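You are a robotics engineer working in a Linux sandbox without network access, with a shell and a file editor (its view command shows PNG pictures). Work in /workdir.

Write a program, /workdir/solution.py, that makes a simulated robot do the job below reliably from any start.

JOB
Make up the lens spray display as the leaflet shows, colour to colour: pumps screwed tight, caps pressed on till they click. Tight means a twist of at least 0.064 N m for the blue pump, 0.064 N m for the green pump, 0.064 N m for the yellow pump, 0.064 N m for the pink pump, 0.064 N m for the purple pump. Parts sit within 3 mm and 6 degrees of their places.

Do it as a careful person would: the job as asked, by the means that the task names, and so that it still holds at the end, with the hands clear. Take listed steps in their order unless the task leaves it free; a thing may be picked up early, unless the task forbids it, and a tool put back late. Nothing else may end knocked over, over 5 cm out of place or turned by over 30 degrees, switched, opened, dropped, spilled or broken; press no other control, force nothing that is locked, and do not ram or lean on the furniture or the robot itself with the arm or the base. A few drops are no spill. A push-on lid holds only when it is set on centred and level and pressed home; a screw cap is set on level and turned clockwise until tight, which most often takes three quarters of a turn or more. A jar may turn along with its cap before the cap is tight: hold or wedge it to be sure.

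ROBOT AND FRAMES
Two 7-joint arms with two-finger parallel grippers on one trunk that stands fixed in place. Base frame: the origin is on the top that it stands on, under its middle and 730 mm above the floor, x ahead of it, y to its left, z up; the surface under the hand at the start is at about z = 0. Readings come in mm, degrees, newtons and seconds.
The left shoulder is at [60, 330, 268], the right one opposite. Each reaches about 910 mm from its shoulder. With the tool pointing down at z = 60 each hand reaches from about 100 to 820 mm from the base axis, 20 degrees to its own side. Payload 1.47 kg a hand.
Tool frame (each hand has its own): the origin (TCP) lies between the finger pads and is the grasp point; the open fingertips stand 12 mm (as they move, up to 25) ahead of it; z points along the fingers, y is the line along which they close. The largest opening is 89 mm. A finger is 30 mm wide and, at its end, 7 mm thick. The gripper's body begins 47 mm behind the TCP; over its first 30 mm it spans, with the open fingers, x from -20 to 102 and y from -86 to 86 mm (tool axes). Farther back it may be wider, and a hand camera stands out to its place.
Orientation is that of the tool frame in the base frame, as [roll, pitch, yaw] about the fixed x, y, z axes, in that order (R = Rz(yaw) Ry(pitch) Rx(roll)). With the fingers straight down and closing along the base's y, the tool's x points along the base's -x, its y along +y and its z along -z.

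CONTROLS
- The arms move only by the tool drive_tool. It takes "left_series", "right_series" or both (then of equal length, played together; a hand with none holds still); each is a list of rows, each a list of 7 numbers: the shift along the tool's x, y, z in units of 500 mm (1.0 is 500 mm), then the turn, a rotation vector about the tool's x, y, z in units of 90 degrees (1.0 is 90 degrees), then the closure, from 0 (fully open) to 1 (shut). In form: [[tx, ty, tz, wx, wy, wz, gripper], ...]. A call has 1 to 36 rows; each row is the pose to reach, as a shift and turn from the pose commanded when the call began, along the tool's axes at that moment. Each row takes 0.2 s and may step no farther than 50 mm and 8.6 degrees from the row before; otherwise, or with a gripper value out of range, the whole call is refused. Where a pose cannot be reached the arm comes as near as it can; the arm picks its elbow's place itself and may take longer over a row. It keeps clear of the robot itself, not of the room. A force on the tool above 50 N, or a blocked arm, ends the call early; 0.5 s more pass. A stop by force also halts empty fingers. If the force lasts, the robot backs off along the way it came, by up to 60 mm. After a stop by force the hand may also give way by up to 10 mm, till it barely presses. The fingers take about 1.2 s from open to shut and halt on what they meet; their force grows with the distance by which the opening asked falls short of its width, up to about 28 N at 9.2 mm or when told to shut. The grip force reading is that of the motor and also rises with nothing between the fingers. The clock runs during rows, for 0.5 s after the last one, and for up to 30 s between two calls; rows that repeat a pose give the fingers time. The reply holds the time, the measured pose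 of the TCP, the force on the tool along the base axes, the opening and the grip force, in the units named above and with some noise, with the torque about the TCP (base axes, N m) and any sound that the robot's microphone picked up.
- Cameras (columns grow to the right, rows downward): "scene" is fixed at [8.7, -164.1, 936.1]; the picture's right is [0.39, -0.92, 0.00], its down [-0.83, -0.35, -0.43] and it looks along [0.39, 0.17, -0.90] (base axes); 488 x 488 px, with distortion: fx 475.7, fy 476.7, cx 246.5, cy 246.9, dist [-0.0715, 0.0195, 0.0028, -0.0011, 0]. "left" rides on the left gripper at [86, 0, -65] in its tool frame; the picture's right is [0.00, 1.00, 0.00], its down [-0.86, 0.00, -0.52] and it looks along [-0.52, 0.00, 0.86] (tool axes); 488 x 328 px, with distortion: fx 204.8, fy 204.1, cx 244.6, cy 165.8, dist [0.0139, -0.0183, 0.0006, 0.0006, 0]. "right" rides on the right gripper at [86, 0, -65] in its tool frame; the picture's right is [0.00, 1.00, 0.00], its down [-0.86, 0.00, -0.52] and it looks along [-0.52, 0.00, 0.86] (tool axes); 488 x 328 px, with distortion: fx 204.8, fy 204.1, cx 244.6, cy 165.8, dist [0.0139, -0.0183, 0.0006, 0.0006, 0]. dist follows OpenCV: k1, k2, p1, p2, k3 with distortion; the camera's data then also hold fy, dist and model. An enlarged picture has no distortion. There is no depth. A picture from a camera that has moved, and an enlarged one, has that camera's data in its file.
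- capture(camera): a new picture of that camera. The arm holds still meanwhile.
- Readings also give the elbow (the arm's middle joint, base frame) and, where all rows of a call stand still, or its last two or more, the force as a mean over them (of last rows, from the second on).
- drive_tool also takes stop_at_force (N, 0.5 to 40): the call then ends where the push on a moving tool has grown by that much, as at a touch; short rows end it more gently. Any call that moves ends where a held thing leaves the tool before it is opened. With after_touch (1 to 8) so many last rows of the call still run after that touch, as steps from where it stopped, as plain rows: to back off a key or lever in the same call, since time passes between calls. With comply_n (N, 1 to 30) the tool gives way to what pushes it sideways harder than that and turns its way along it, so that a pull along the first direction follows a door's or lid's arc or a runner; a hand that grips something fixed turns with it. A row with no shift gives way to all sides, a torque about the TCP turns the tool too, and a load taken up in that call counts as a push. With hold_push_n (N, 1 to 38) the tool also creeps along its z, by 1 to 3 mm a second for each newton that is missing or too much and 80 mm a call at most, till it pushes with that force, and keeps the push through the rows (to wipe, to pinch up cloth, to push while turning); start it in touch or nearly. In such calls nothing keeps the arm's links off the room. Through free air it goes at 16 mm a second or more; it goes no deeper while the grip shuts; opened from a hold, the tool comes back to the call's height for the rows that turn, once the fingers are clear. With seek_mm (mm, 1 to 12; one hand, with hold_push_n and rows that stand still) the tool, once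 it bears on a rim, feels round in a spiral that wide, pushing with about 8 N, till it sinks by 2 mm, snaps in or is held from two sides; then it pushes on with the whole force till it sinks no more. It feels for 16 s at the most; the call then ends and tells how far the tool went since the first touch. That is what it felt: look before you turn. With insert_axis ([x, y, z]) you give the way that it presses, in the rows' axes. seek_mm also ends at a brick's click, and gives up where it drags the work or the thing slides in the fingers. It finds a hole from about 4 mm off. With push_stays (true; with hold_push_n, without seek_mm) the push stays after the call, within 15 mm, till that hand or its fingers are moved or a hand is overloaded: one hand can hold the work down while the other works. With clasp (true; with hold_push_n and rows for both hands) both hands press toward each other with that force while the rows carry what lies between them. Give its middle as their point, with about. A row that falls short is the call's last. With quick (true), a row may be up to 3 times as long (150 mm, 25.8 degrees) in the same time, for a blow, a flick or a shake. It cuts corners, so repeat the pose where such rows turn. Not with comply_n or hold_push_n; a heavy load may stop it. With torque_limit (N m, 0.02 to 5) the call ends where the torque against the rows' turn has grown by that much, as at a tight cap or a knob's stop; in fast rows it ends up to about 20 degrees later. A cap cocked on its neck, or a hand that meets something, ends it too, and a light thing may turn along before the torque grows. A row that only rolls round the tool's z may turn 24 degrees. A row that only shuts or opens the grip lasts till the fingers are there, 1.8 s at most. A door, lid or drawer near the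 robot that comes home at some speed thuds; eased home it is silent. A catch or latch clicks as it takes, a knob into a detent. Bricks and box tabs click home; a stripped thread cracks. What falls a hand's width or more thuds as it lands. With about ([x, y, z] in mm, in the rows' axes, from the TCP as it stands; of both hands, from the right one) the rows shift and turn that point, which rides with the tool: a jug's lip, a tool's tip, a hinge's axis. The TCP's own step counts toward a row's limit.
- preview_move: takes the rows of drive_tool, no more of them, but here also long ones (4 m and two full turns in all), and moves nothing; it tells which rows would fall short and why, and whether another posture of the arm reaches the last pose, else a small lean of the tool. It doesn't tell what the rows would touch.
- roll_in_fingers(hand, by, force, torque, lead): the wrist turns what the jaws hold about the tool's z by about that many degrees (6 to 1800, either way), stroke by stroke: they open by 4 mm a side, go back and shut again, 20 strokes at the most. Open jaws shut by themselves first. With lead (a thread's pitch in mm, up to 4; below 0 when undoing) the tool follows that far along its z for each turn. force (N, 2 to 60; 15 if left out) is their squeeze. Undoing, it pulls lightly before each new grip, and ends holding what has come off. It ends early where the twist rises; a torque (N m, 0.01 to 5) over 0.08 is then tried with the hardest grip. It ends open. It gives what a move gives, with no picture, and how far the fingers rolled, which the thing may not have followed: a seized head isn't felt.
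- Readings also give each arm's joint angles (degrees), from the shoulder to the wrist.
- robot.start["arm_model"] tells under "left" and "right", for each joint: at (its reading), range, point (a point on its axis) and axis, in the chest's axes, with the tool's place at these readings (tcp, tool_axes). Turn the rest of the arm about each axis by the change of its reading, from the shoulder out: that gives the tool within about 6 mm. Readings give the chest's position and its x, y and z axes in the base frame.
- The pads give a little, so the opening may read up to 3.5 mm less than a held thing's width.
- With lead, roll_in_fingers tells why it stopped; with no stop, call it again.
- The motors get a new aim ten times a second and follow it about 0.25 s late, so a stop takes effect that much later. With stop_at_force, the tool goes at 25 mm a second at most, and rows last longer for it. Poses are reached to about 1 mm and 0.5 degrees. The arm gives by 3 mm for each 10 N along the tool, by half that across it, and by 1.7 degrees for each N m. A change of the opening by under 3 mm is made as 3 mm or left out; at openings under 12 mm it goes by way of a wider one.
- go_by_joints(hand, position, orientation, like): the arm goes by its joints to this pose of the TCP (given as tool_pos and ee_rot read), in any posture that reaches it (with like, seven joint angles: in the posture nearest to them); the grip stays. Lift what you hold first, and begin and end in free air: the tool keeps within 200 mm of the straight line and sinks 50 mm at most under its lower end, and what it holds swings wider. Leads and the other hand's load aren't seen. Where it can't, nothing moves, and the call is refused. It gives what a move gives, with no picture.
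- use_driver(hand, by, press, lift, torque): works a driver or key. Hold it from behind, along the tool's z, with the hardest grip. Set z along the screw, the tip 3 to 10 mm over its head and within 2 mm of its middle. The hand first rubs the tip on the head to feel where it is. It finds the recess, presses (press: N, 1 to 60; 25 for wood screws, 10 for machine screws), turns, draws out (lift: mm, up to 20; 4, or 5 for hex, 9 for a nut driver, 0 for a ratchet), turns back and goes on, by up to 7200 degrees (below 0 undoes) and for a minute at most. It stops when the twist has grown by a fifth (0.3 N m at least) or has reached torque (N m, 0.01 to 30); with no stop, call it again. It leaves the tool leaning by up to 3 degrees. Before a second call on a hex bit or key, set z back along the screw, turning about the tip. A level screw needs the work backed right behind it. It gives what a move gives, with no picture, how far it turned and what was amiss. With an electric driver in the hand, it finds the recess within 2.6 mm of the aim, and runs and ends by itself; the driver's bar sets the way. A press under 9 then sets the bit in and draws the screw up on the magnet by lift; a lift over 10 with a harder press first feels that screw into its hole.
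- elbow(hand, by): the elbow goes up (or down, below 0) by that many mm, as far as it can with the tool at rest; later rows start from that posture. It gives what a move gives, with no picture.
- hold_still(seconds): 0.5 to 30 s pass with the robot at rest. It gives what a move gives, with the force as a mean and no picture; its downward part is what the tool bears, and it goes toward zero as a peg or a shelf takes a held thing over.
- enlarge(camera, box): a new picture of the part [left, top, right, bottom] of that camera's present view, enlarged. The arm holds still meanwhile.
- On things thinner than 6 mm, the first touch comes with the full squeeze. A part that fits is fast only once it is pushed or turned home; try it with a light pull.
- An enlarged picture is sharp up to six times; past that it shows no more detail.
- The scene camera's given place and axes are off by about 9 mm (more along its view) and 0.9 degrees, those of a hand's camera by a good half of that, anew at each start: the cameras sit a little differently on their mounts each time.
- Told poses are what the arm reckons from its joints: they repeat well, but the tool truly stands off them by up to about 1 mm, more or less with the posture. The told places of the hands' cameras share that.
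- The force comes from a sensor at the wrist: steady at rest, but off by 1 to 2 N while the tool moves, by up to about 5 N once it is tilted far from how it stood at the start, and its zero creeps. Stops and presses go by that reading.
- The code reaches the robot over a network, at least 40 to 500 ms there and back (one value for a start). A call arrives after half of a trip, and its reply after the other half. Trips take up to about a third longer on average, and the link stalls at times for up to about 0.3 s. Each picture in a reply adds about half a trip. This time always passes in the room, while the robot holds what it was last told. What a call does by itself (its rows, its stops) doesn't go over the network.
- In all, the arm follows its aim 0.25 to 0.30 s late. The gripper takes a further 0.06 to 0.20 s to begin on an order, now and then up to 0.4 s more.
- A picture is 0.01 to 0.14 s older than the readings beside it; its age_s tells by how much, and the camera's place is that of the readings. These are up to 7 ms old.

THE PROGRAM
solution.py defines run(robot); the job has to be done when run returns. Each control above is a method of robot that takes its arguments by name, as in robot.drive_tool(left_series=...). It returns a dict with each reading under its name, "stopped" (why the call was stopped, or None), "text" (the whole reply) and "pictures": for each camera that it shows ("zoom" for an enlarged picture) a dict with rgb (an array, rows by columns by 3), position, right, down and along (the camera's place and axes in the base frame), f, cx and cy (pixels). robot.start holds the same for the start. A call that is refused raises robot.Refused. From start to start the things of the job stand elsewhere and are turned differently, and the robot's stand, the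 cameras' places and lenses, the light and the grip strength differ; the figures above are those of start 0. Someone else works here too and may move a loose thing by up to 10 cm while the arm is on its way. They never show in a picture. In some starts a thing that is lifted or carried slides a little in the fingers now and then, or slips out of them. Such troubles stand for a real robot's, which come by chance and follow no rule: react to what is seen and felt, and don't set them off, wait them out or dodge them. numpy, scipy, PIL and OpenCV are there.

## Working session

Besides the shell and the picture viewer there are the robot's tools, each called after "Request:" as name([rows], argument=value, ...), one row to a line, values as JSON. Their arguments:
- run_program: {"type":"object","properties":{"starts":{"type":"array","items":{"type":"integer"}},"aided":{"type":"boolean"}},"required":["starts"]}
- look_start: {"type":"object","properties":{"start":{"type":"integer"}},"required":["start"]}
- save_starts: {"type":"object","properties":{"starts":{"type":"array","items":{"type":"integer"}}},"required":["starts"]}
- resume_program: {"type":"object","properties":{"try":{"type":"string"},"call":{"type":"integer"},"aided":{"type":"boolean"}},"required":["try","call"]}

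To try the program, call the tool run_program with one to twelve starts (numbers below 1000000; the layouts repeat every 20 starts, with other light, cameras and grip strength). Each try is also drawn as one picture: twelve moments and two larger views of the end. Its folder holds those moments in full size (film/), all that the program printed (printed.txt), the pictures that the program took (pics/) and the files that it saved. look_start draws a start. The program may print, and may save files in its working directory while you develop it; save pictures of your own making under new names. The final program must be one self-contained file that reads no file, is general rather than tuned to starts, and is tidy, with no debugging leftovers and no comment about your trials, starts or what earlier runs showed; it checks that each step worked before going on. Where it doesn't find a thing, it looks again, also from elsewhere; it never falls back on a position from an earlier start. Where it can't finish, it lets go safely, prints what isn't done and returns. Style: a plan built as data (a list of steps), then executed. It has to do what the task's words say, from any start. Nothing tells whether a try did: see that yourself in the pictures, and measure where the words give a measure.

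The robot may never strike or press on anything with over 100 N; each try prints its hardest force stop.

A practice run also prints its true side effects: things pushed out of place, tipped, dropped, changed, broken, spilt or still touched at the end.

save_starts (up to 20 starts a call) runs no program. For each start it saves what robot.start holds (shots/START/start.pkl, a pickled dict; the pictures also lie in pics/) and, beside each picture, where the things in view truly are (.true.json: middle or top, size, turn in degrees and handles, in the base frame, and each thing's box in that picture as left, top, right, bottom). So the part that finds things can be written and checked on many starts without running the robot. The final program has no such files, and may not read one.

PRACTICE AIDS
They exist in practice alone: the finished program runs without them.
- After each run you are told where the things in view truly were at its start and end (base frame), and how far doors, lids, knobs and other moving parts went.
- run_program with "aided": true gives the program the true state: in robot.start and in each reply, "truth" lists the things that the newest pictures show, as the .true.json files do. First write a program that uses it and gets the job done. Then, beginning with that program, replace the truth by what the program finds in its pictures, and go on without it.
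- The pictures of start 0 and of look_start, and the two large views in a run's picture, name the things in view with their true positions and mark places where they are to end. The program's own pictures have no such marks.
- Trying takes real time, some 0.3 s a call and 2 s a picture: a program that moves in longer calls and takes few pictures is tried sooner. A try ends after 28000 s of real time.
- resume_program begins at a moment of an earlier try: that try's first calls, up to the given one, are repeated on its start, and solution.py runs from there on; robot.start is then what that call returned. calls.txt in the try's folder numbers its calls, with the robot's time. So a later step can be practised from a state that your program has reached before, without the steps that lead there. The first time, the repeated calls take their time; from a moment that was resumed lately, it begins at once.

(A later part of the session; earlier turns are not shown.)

View /tmp/a.png

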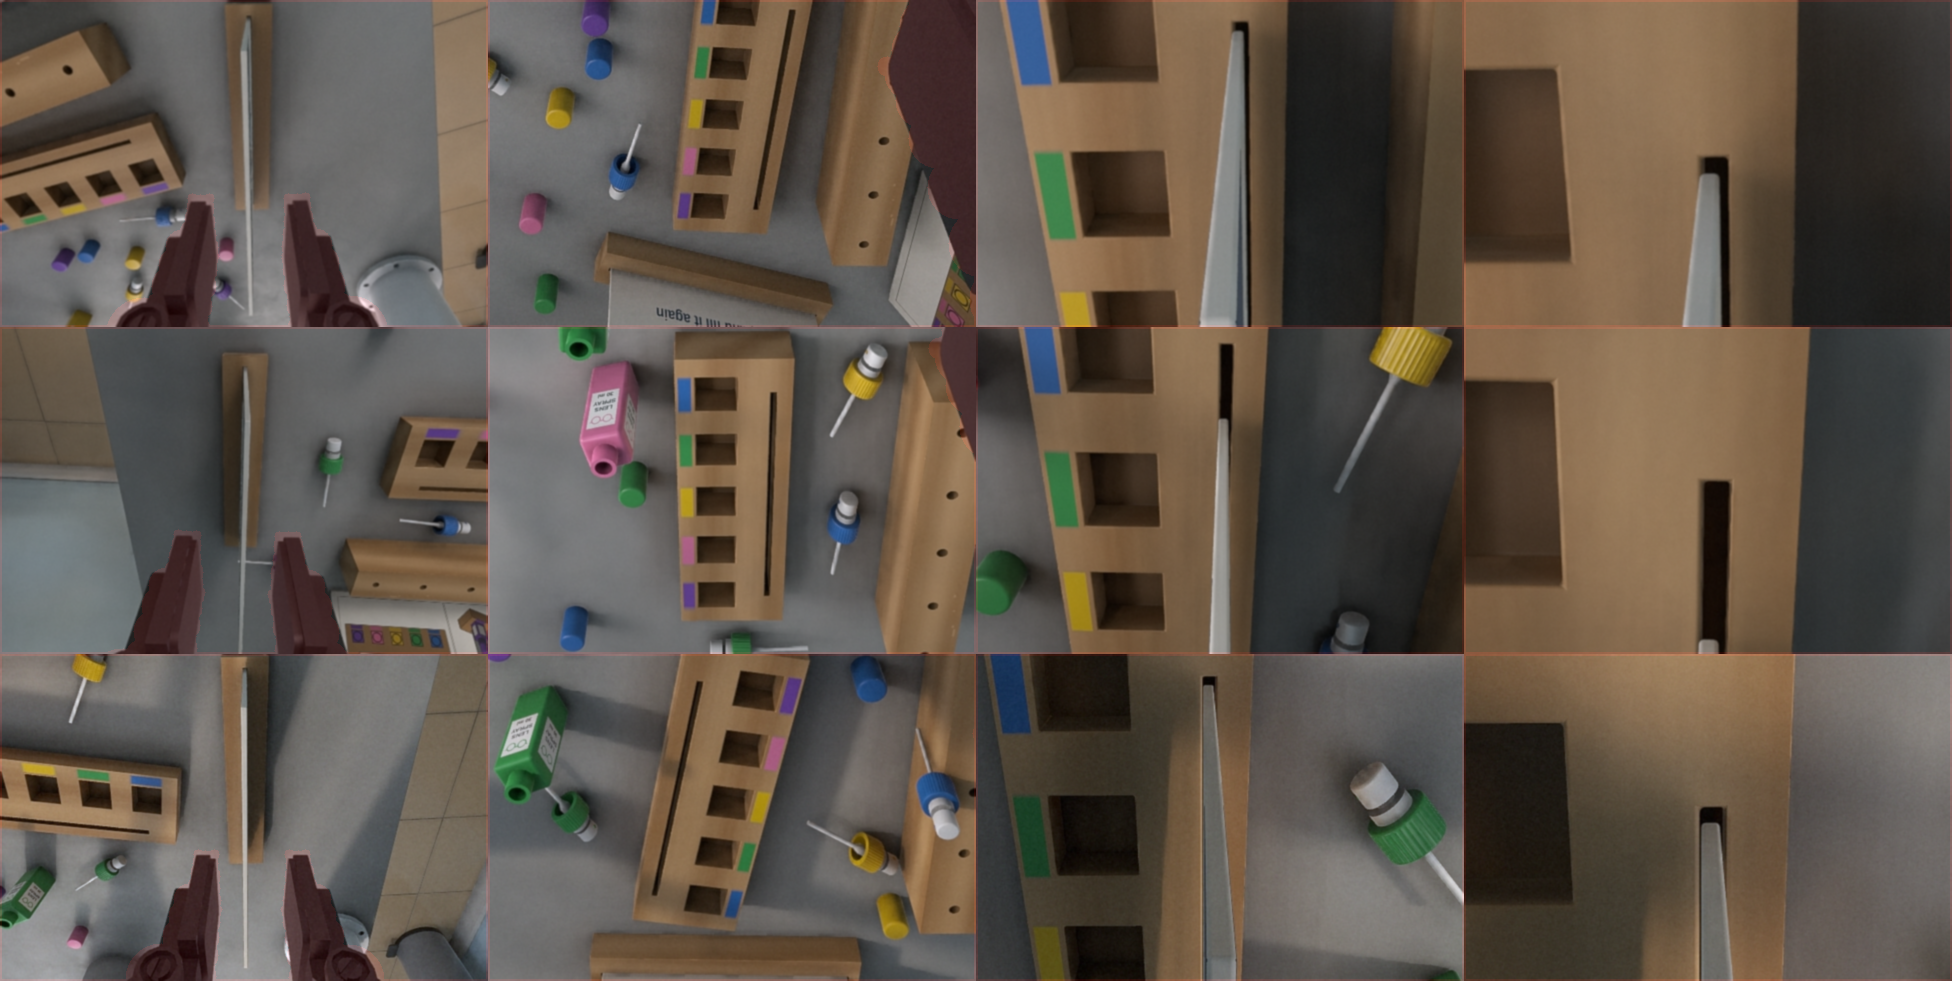

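```bash
cd /workdir; wc -l src/*.py; cat src/a_geometry.py src/b_motion.py
```

```text
  205 src/a_geometry.py
  302 src/b_motion.py
  302 src/c_vision.py
  129 src/d_models.py
  203 src/e_finding.py
  208 src/f_bench.py
  198 src/g_grasps.py
  276 src/h_handling.py
  175 src/i_steps.py
   83 src/j_plan.py
 2081 total
"""Makes up the lens spray display: bottles, pumps, caps and header card.

Lengths are in mm, angles in degrees, forces in N. A pose is a 4 x 4 matrix in the base frame.
"""
from collections import Counter
from dataclasses import dataclass, field
from functools import lru_cache
from itertools import islice, product

import cv2
import numpy as np
from scipy.ndimage import gaussian_filter1d, map_coordinates
from scipy.optimize import least_squares, linear_sum_assignment
from scipy.spatial.transform import Rotation

HANDS = ("left", "right")
COLOURS = ("blue", "green", "yellow", "pink", "purple")


class Trouble(Exception):
    """A step did not go as planned; it may be tried again."""


# ---------------------------------------------------------------- poses

def shift(x=0.0, y=0.0, z=0.0):
    pose = np.eye(4)
    pose[:3, 3] = x, y, z
    return pose


def turn(x=0.0, y=0.0, z=0.0):
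    """The turn by a rotation vector."""
    pose = np.eye(4)
    pose[:3, :3] = Rotation.from_rotvec([x, y, z], degrees=True).as_matrix()
    return pose


def inverse(pose):
    return np.linalg.inv(pose)


def apply(pose, points):
    return np.asarray(points, float) @ pose[:3, :3].T + pose[:3, 3]


def apply_all(poses, points):
    return points @ poses[:, :3, :3].transpose(0, 2, 1) + poses[:, None, :3, 3]


def rotvec(pose):
    return Rotation.from_matrix(pose[..., :3, :3]).as_rotvec(degrees=True)


def norm(v):
    return np.linalg.norm(v, axis=-1)


def heading(v):
    return float(np.degrees(np.arctan2(v[1], v[0])))


def lean(pose):
    """How far the pose's z is from upright."""
    return float(np.degrees(np.arccos(np.clip(pose[2, 2], -1, 1))))


def roll_pitch_yaw(pose):
    yaw, pitch = heading(pose[:, 0]), heading((norm(pose[:2, 0]), -pose[2, 0]))
    return [heading((turn(y=-pitch) @ turn(z=-yaw) @ pose)[1:3, 1]), pitch, yaw]


def wrap(angle, period=360.0):
    return (angle + period / 2) % period - period / 2


def flat(x, y, yaw=0.0, z=0.0):
    return shift(x, y, z) @ turn(z=yaw)


def between(a, b, part):
    """The pose that lies a part of the way from a to b."""
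    step = inverse(a) @ b
    return a @ shift(*step[:3, 3] * part) @ turn(*rotvec(step) * part)


def differ(a, b, mm, degrees):
    step = inverse(a) @ b
    return norm(step[:3, 3]) > mm or norm(rotvec(step)) > degrees


def aim(yaw=0.0, tilt=0.0):
    """Fingers down, camera looking toward yaw; tilt swings the fingers toward the camera's side."""
    return turn(z=yaw) @ turn(y=180 + tilt)


# ---------------------------------------------------------------- the arms

FULL_OPENING = 89.0
CAMERA_PLACE = np.array([86.0, 0, -65])

# Spheres round the links of the outstretched arm: link, x, y, z from the shoulder, radius.
LINK_SPHERES = np.array(
    [(0, 0, 0, z, 50) for z in (-235, -195, -155, -115)]
    + [(1, 0, 0, z, 50) for z in (-75, -35, 0)]
    + [(2, 0, y, z, 48) for y, z in ((45, 0), (85, 0), (85, 55), (80, 110), (40, 110), (0, 110), (0, 155))]
    + [(3, x, 0, z, 48) for x, z in ((0, 200), (25, 245), (52, 293))]
    + [(4, x, y, z, 45) for x, y, z in ((52, -45, 293), (52, -85, 293), (15, -85, 335), (-25, -80, 380),
                                       (-25, -40, 380), (-25, 0, 380), (-25, 0, 425))]
    + [(5, -25, y, z, r) for y, z, r in ((0, 470, 42), (-25, 515, 38), (-60, 550, 34), (-70, 590, 34), (-60, 635, 42))]
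    + [(6, x, 0, z, 43) for x, z in ((-25, 635), (-65, 635), (-101, 610), (-101, 650), (-101, 690))]
    + [(7, -101, 0, 730, 42)], float)


def fingertip(width):
    """How far the fingertips stand ahead of the TCP at this opening."""
    return float(np.sqrt(55.0 ** 2 - (width / 2 - 8.9) ** 2) - 30.0)


@lru_cache(maxsize=None)
def hand_spheres(width):
    """Spheres that fill the gripper at this opening: x, y, z in the tool frame, radius."""
    tip, pad = fingertip(width), width / 2
    knuckle = np.array([pad + 11, tip - 46])
    elbow = np.array([np.interp(width, (0, 40, 89), (40, 61, 78)), np.interp(width, (0, 40, 89), (-46, -48, -65))])
    half = [(x, pad + 3.5, tip - z, 3.5) for x in np.linspace(-12.5, 12.5, 5) for z in (3.5, 9, 16, 24, 32, 39)]
    half += [(x, pad + y, tip - 0.5, 0.5) for x in (-14.5, 14.5) for y in (0.5, 6.5)]
    half += [(x, pad + 9, tip - z, 4.5) for x in (-4, 4) for z in (13, 21, 29, 37)]
    half += [(x, *knuckle, 8) for x in (-8, 8)]
    half += [(0, *(knuckle + (elbow - knuckle) * k), 9) for k in (0.33, 0.66, 1.0)]
    half += [(0, (elbow[0] + 50) / 2, elbow[1] - 14, 10), (0, 33, -66, 23), (0, 28, -95, 29), (0, 15, -125, 36)]
    half += [(-45, 7, z, 17) for z in (-88, -108)]
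    middle = [(0, 0, -66, 23), (0, 0, -95, 29), (91, 0, -79, 24), (50, 0, -110, 9), (66, 0, -100, 9)]
    return np.array(half + [(x, -y, z, r) for x, y, z, r in half] + middle, float)


class Arm:
    """Forward and inverse kinematics of one arm, for many postures at once."""

    def __init__(self, model, chest):
        axes = np.array(model["axis"]) @ chest[:3, :3].T
        axes /= norm(axes)[:, None]
        points = apply(chest, model["point"])
        self.set_joints(axes, points)
        upright = self.links(-np.array([model["at"]]))[0]
        tool = chest @ shift(*model["tcp"])
        tool[:3, :3] = Rotation.from_matrix(chest[:3, :3] @ np.transpose(model["tool_axes"])).as_matrix()
        self.tool_upright = upright[7] @ tool
        self.set_joints(np.einsum("jab,jb->ja", upright[:7, :3, :3], axes),
                        np.array([apply(link, point) for link, point in zip(upright, points)]))
        self.low, self.high = np.transpose(model["range"])
        self.shoulder = self.points[0]
        self.side = np.sign(self.shoulder[1] - chest[1, 3])
        self.sphere_link = LINK_SPHERES[:, 0].astype(int)
        self.sphere_centres = self.shoulder + LINK_SPHERES[:, 1:4] * (1, -self.side, 1) @ chest[:3, :3].T

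    def set_joints(self, axes, points):
        self.axes, self.points = axes, points
        self.twists = np.zeros((7, 4, 4))
        self.twists[:, :3, :3] = np.cross(np.eye(3), axes[:, None])
        self.twists[:, :3, 3] = np.cross(points, axes)

    def links(self, joints):
        """For each posture, how the base and the seven links have moved from the outstretched arm."""
        angles = np.radians(joints)[..., None, None]
        steps = np.eye(4) + np.sin(angles) * self.twists + (1 - np.cos(angles)) * (self.twists @ self.twists)
        chain = [np.broadcast_to(np.eye(4), (len(joints), 4, 4))]
        for j in range(7):
            chain.append(chain[-1] @ steps[:, j])
        return np.stack(chain, 1)

    def tool(self, joints):
        return self.links(joints)[:, 7] @ self.tool_upright

    def spheres(self, joints):
        """The centres of the link spheres, and the tool's pose, for each posture."""
        links = self.links(joints)
        moved = links[:, self.sphere_link]
        centres = np.einsum("nsab,sb->nsa", moved[..., :3, :3], self.sphere_centres) + moved[..., :3, 3]
        return centres, links[:, 7] @ self.tool_upright

    def slack(self, joints):
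        """How far each posture is from the nearest end of a joint's range."""
        return np.minimum(joints - self.low, self.high - joints).min(-1)

    def solve(self, poses, seeds, rounds=40, ease=0.0):
        """Postures near the seeds that reach the poses, and which of them do. Ease leads off the joints' ends."""
        joints = np.array(seeds, float)
        middle, span = (self.low + self.high) / 2, (self.high - self.low) / 2
        for k in range(rounds + 1):
            links = self.links(joints)
            tool = links[:, 7] @ self.tool_upright
            error = np.c_[(poses[..., :3, 3] - tool[:, :3, 3]) / 300,
                          np.radians(rotvec(poses[..., :3, :3] @ tool[:, :3, :3].transpose(0, 2, 1)))]
            if k == rounds:
                return joints, norm(error) < 2e-3
            axes = np.einsum("njab,jb->nja", links[:, :7, :3, :3], self.axes)
            points = np.einsum("njab,jb->nja", links[:, :7, :3, :3], self.points) + links[:, :7, :3, 3]
            jacobian = np.concatenate([np.cross(axes, tool[:, None, :3, 3] - points) / 300, axes], 2)
            pull = -ease * ((joints - middle) / span) ** 5 * (k < rounds - 6)
            error -= np.einsum("nja,nj->na", jacobian, pull)
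            gram = jacobian.transpose(0, 2, 1) @ jacobian + 1e-3 * np.eye(6)
            step = np.degrees((jacobian @ np.linalg.solve(gram, error[..., None]))[..., 0] + pull)
            step /= np.maximum(1, abs(step).max(1) / 25)[:, None]
            joints = np.clip(joints + step, self.low + 2, self.high - 2)


# ---------------------------------------------------------------- keeping clear

LINK_MARGIN = 8.0
TRAVEL_MARGIN = 14.0
JOINT_SLACK = 8.0
LEAST_WRIST_BEND = 15.0
MOST_LEAN_OF_BOTTLE = 25.0


def box(pose, low, high, is_round=False):
    """A solid: the frame of its middle, its half sizes, and whether it is round about its z."""
    low, high = np.array(low, float), np.array(high, float)
    return pose @ shift(*(low + high) / 2), (high - low) / 2, is_round


# The camera mast on the trunk.
MAST = [box(shift(), (-45, -45, 0), (45, 45, 90)), box(shift(), (-135, -27, 70), (78, 27, 118)),
        box(shift(-25, 0, 110) @ turn(y=-14), (-32, -18, 0), (32, 18, 900))]
# The arms' pedestals, as wide as the robot takes them to be when it keeps clear of itself.
PEDESTALS = [box(shift(73, y), (-radius, -radius, 0), (radius, radius, top), is_round=True)
             for y in (-333, 333) for radius, top in ((70, 95), (60, 330))]
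WRIST = np.array([[0, 0, -150, 54.0]])
NO_ARM = np.array([[0, 0, 5000, 1.0]])


class Space:
    """The room as one arm meets it, with a given opening and load."""

    def __init__(self, arm, solids, other_arm, width, load=None):
        self.arm, self.other_arm = arm, other_arm
        poses, self.halves, self.is_round = map(np.array, zip(*solids))
        self.frames = inverse(poses)
        reach = np.einsum("nab,nb->na", abs(poses[:, :3, :3]), self.halves)
        self.lows, self.highs = poses[:, :3, 3] - reach, poses[:, :3, 3] + reach
        self.hand = hand_spheres(round(width))
        if load is not None:
            self.hand = np.vstack([self.hand, load])
        self.bulky = (self.hand[:, 3] > 8) | (np.arange(len(self.hand)) % 7 == 0)

    def room_gap(self, centres, radii):
        """For each set of spheres, the least gap to the table and the solids; 40 stands for ample."""
        points, radii = centres.reshape(-1, 3), np.tile(radii, len(centres))
        gaps = np.minimum((points[:, 2] - radii) * np.where(radii < 5, 4, 1), 40.0)
        low, high = points - radii[:, None] - 40, points + radii[:, None] + 40
        for k in np.flatnonzero(((self.lows < high.max(0)) & (self.highs > low.min(0))).all(1)):
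            near = np.flatnonzero((low[:, 2] < self.highs[k, 2]) & (high[:, 1] > self.lows[k, 1])
                                  & (low[:, 1] < self.highs[k, 1]) & (high[:, 0] > self.lows[k, 0])
                                  & (low[:, 0] < self.highs[k, 0]))
            local = abs(apply(self.frames[k], points[near]))
            if self.is_round[k]:
                local[:, 0], local[:, 1] = norm(local[:, :2]), 0
            out = local - self.halves[k]
            distance = norm(np.maximum(out, 0)) + np.minimum(out.max(1), 0)
            gaps[near] = np.minimum(gaps[near], distance - radii[near])
        return gaps.reshape(len(centres), -1).min(1)

    @staticmethod
    def sphere_gap(a, a_radii, b, b_radii):
        square = (a * a).sum(-1)[..., None] + (b * b).sum(-1)[..., None, :] - 2 * a @ np.swapaxes(b, -1, -2)
        return (np.sqrt(np.maximum(square, 0)) - a_radii[:, None] - b_radii).min((-1, -2))

    def hand_centres(self, poses):
        return apply_all(poses, self.hand[:, :3])

    def hand_gap(self, poses):
        centres = self.hand_centres(np.asarray(poses))
        to_other = self.sphere_gap(centres[:, self.bulky], self.hand[self.bulky, 3],
                                   self.other_arm[:, :3], self.other_arm[:, 3])
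        return np.minimum(self.room_gap(centres, self.hand[:, 3]), to_other - LINK_MARGIN)

    def link_gap(self, joints):
        """The least gap of the links to the room, to the other arm and to their own arm, less a margin."""
        centres, tool = self.arm.spheres(joints)
        link, radii = self.arm.sphere_link, LINK_SPHERES[:, 4]
        moving, outer, inner = link >= 3, link >= 6, link <= 3
        hand, hand_radii = self.hand_centres(tool)[:, self.bulky], self.hand[self.bulky, 3]
        forearm = (link == 4) | (link == 5)
        return np.min([
            self.room_gap(centres[:, moving], radii[moving]) - LINK_MARGIN,
            self.sphere_gap(centres, radii, self.other_arm[:, :3], self.other_arm[:, 3]) - 20,
            self.sphere_gap(centres[:, outer], radii[outer], centres[:, inner], radii[inner]),
            self.sphere_gap(centres[:, forearm], radii[forearm], centres[:, link <= 1], radii[link <= 1]),
            self.sphere_gap(centres[:, link == 5], radii[link == 5], centres[:, link == 2], radii[link == 2]) + 10,
            self.sphere_gap(hand, hand_radii, centres[:, link <= 5], radii[link <= 5]) - LINK_MARGIN], 0)

    def follow(self, joints, poses):
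        """Leads postures along straight moves through the poses: where they end, and their least slack."""
        slack = self.arm.slack(joints)
        for a, b in zip(poses, poses[1:]):
            step = inverse(a) @ b
            parts = int(max(norm(step[:3, 3]) / 35, norm(rotvec(step)) / 20)) + 1
            for k in range(1, parts + 1):
                if not (slack > 0).any():
                    return joints, slack
                before = joints
                joints, reached = self.arm.solve(between(a, b, k / parts), joints, rounds=4)
                smooth = abs(joints - before).max(1) < 32
                slack = np.where(reached & smooth & (self.link_gap(joints) > 0),
                                 np.minimum(slack, self.arm.slack(joints)), -1)
        return joints, slack

    def postures(self, poses, near):
        """Postures at the first pose from which the arm can go straight through the others, best first."""
        natural = np.array([[50, -20, -20, 120, -10, 75, 0], [75, -35, -50, 125, -25, 85, 0],
                            [10, -20, 25, 125, 10, 75, 0], [40, 20, 0, 90, 0, 70, 0],
                            [100, -50, -75, 130, -50, 90, 0], [-20, -55, 65, 135, 45, 90, 0],
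                            [50, -10, -20, 130, -70, 50, 0], [50, -10, 0, 130, 70, 50, 0],
                            [0, -60, 0, 150, 0, 100, 0], [95, 20, -10, 100, 0, 70, 0]], float)
        seeds = np.vstack([near, near] + [natural + (0, 0, 0, 0, 0, 0, roll) for roll in (-120, 0, 120)])
        seeds[1, 6] *= -1
        joints, reached = self.arm.solve(poses[0], seeds, rounds=28, ease=0.12)
        joints = joints[reached & (joints[:, 5] > LEAST_WRIST_BEND)]
        if len(joints):
            joints = joints[self.link_gap(joints) > 4]
        if not len(joints):
            return joints
        _, slack = self.follow(joints, poses)
        odd = (abs(joints - natural[0]) * (0.5, 0.6, 0.6, 0.3, 0.6, 0.3, 0.1)).sum(1)
        cost = odd + 0.25 * abs(joints - near).max(1) + 4 * np.maximum(0, 30 - slack)
        cost += 4 * np.maximum(0, 30 - abs(joints[:, 5]))
        good = slack > JOINT_SLACK
        return joints[good][np.argsort(cost[good])]

    def route(self, start, goal, rng, upright=None):
        """Postures between which the joints can go straight from start to goal, or None.

        Upright is a direction in the tool frame that has to keep pointing up."""
        arm = self.arm
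        ends = np.array([start, goal])
        margin = min(TRAVEL_MARGIN, 0.7 * self.hand_gap(arm.tool(ends)).min() - 0.5)
        link_margin = min(0.0, self.link_gap(ends).min() - 2)

        def clear(joints):
            tool = arm.tool(joints)
            far = np.minimum(*(norm(tool[:, :3, 3] - end[:3, 3]) for end in arm.tool(ends)))
            good = self.hand_gap(tool) > np.minimum(TRAVEL_MARGIN, margin + 0.15 * far)
            if upright is not None:
                good &= tool[:, 2, :3] @ upright > np.cos(np.radians(MOST_LEAN_OF_BOTTLE))
            return good & (self.link_gap(joints) > link_margin)

        def free(a, b):
            line = np.linspace(a, b, int(abs(b - a).max() / 1.5) + 3)[1:-1]
            return all(clear(line[k::4]).all() for k in (2, 0, 1, 3) if len(line[k::4]))

        nodes, known = ends, {}
        for spread in (None, 0, 15, 35, 60):
            if spread is not None:
                parts = np.r_[0, 0, 0, 1, 1, 1, rng.random(24)][:, None]
                seeds = start + (goal - start) * parts + rng.normal(0, 1, (30, 7)) * spread
                poses = arm.tool(seeds)
                poses[:, 2, 3] = np.maximum(poses[:, 2, 3], ends_height := arm.tool(ends)[:, 2, 3].min())
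                poses[:, 2, 3] += np.tile([40, 100, 190], 10) * (poses[:, 2, 3] < ends_height + 250)
                if upright is not None:
                    for pose in poses:
                        right = Rotation.align_vectors([0, 0, 1], pose[:3, :3] @ upright)[0]
                        pose[:3, :3] = right.as_matrix() @ pose[:3, :3]
                more, reached = arm.solve(poses, seeds, rounds=12)
                nodes = np.vstack([nodes, more[reached & clear(more)]])
            for _ in range(40):
                path = self.shortest(nodes, known)
                if path is None:
                    break
                for i, j in zip(path, path[1:]):
                    if (i, j) not in known:
                        known[i, j] = known[j, i] = free(nodes[i], nodes[j])
                if all(known[edge] for edge in zip(path, path[1:])):
                    return nodes[path]
        return None

    @staticmethod
    def shortest(nodes, known):
        """The shortest way from node 0 to node 1 over edges not known to be blocked."""
        cost = norm((nodes[:, None] - nodes) * (1, 1, 1, 1, 0.7, 0.7, 0.4)) + 25
        for edge, is_free in known.items():
            cost[edge] = cost[edge] * 0.8 if is_free else np.inf
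        total = np.r_[0, np.full(len(nodes) - 1, np.inf)]
        came = np.zeros(len(nodes), int)
        for _ in range(5):
            offer = total[:, None] + cost
            came = np.where(offer.min(0) < total, offer.argmin(0), came)
            total = np.minimum(total, offer.min(0))
        if not np.isfinite(total[1]):
            return None
        path = [1]
        while path[0]:
            path.insert(0, came[path[0]])
        return path


# ---------------------------------------------------------------- moving

class Link:
    """The line to the robot; it keeps the newest readings."""

    def __init__(self, robot):
        self.robot, self.reading = robot, robot.start

    def call(self, control, **arguments):
        try:
            reply = getattr(self.robot, control)(**arguments)
        except self.robot.Refused as why:
            raise Trouble(f"{control} was refused: {why}") from None
        if "left_tool_pos" in reply:
            self.reading = reply
        return reply


class Hand:
    """One arm with its gripper and camera: readings and plain moves."""

    def __init__(self, link, name):
        start = link.robot.start
        chest = shift(*start["chest position"])
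        chest[:3, :3] = np.transpose(start["chest axes"])
        self.link, self.name = link, name
        self.arm = Arm(start["arm_model"][name], chest)
        self.closure = float(np.clip(1 - self.width / FULL_OPENING, 0, 1))
        self.mount = None       # the camera's pose in the tool frame
        self.cast = None        # the camera's colour cast
        self.parking = None     # the posture in which the arm is out of the way
        self.load = None        # the thing in the fingers
        self.grasp = None       # the tool's pose in that thing's frame

    def read(self, what):
        return np.array(self.link.reading[f"{self.name}_{what}"], float)

    @property
    def pose(self):
        pose = shift(*self.read("tool_pos"))
        pose[:3, :3] = Rotation.from_euler("xyz", self.read("ee_rot"), degrees=True).as_matrix()
        return pose

    @property
    def height(self):
        return float(self.read("tool_pos")[2])

    @property
    def load_pose(self):
        return self.pose @ inverse(self.grasp)

    @property
    def joints(self):
        return self.read("joint angles")

    @property
    def width(self):
        return float(self.read("gripper_width"))

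    def spheres(self, joints):
        centres, tool = self.arm.spheres(joints[None])
        hand = hand_spheres(round(self.width))
        hand = hand[(hand[:, 3] > 8) | (np.arange(len(hand)) % 5 == 0)]
        return np.r_[np.c_[centres[0], LINK_SPHERES[:, 4]], np.c_[apply(tool[0], hand[:, :3]), hand[:, 3] + 4]]

    def play(self, shifts, turns, **options):
        rows = np.c_[np.divide(shifts, 500), np.divide(turns, 90), np.full(len(shifts), self.closure)]
        return self.link.call("drive_tool", **{f"{self.name}_series": rows.round(6).tolist()}, **options)

    def drive(self, poses, **options):
        """Plays any number of poses as rows, till one is stopped."""
        for first in range(0, len(poses), 36):
            steps = inverse(self.pose) @ np.array(poses[first:first + 36])
            reply = self.play(steps[:, :3, 3], rotvec(steps), **options)
            if reply["stopped"]:
                return reply
        short = "out of reach" in reply["text"] and differ(self.pose, poses[-1], 2, 2)
        return {**reply, "stopped": f"the {self.name} arm cannot get there" if short else None}

    def roll(self, angle, pace, **options):
        """Turns about the tool's z, at most pace degrees a row."""
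        turns = np.linspace((0, 0, 0), (0, 0, angle), int(abs(angle) / pace) + 2)[1:]
        return self.play(np.zeros_like(turns), turns, **options)

    def line(self, *goals, pace=30.0, turn_pace=7.0, **options):
        """Goes straight through the goals, at most pace mm and turn_pace degrees a row."""
        poses = []
        for a, b in zip((self.pose, *goals), goals):
            step = inverse(a) @ b
            count = int(max(norm(step[:3, 3]) / pace, norm(rotvec(step)) / turn_pace)) + 1
            poses += [between(a, b, k / count) for k in range(1, count + 1)]
        return self.drive(poses, **options)

    def rise(self, height, **options):
        return self.line(shift(z=height) @ self.pose, **options)

    def grip(self, width):
        self.closure = float(np.clip(1 - width / FULL_OPENING, 0, 1))
        return self.drive([self.pose])

    def swing(self, joints):
        """Goes to a posture by the joints; where that is refused, by rows along the same way."""
        pose = self.arm.tool(joints[None])[0]
        try:
            return self.link.call("go_by_joints", hand=self.name, position=pose[:3, 3].tolist(),
                                  orientation=roll_pitch_yaw(pose), like=joints.tolist())
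        except Trouble:
            way = self.arm.tool(np.linspace(self.joints, joints, 200))
            steps = inverse(way[:-1]) @ way[1:]
            rows = np.cumsum(np.maximum(norm(steps[:, :3, 3]) / 30, norm(rotvec(steps)) / 6))
            return self.drive([*way[1:][np.diff(rows.astype(int), prepend=0) > 0], pose])
```

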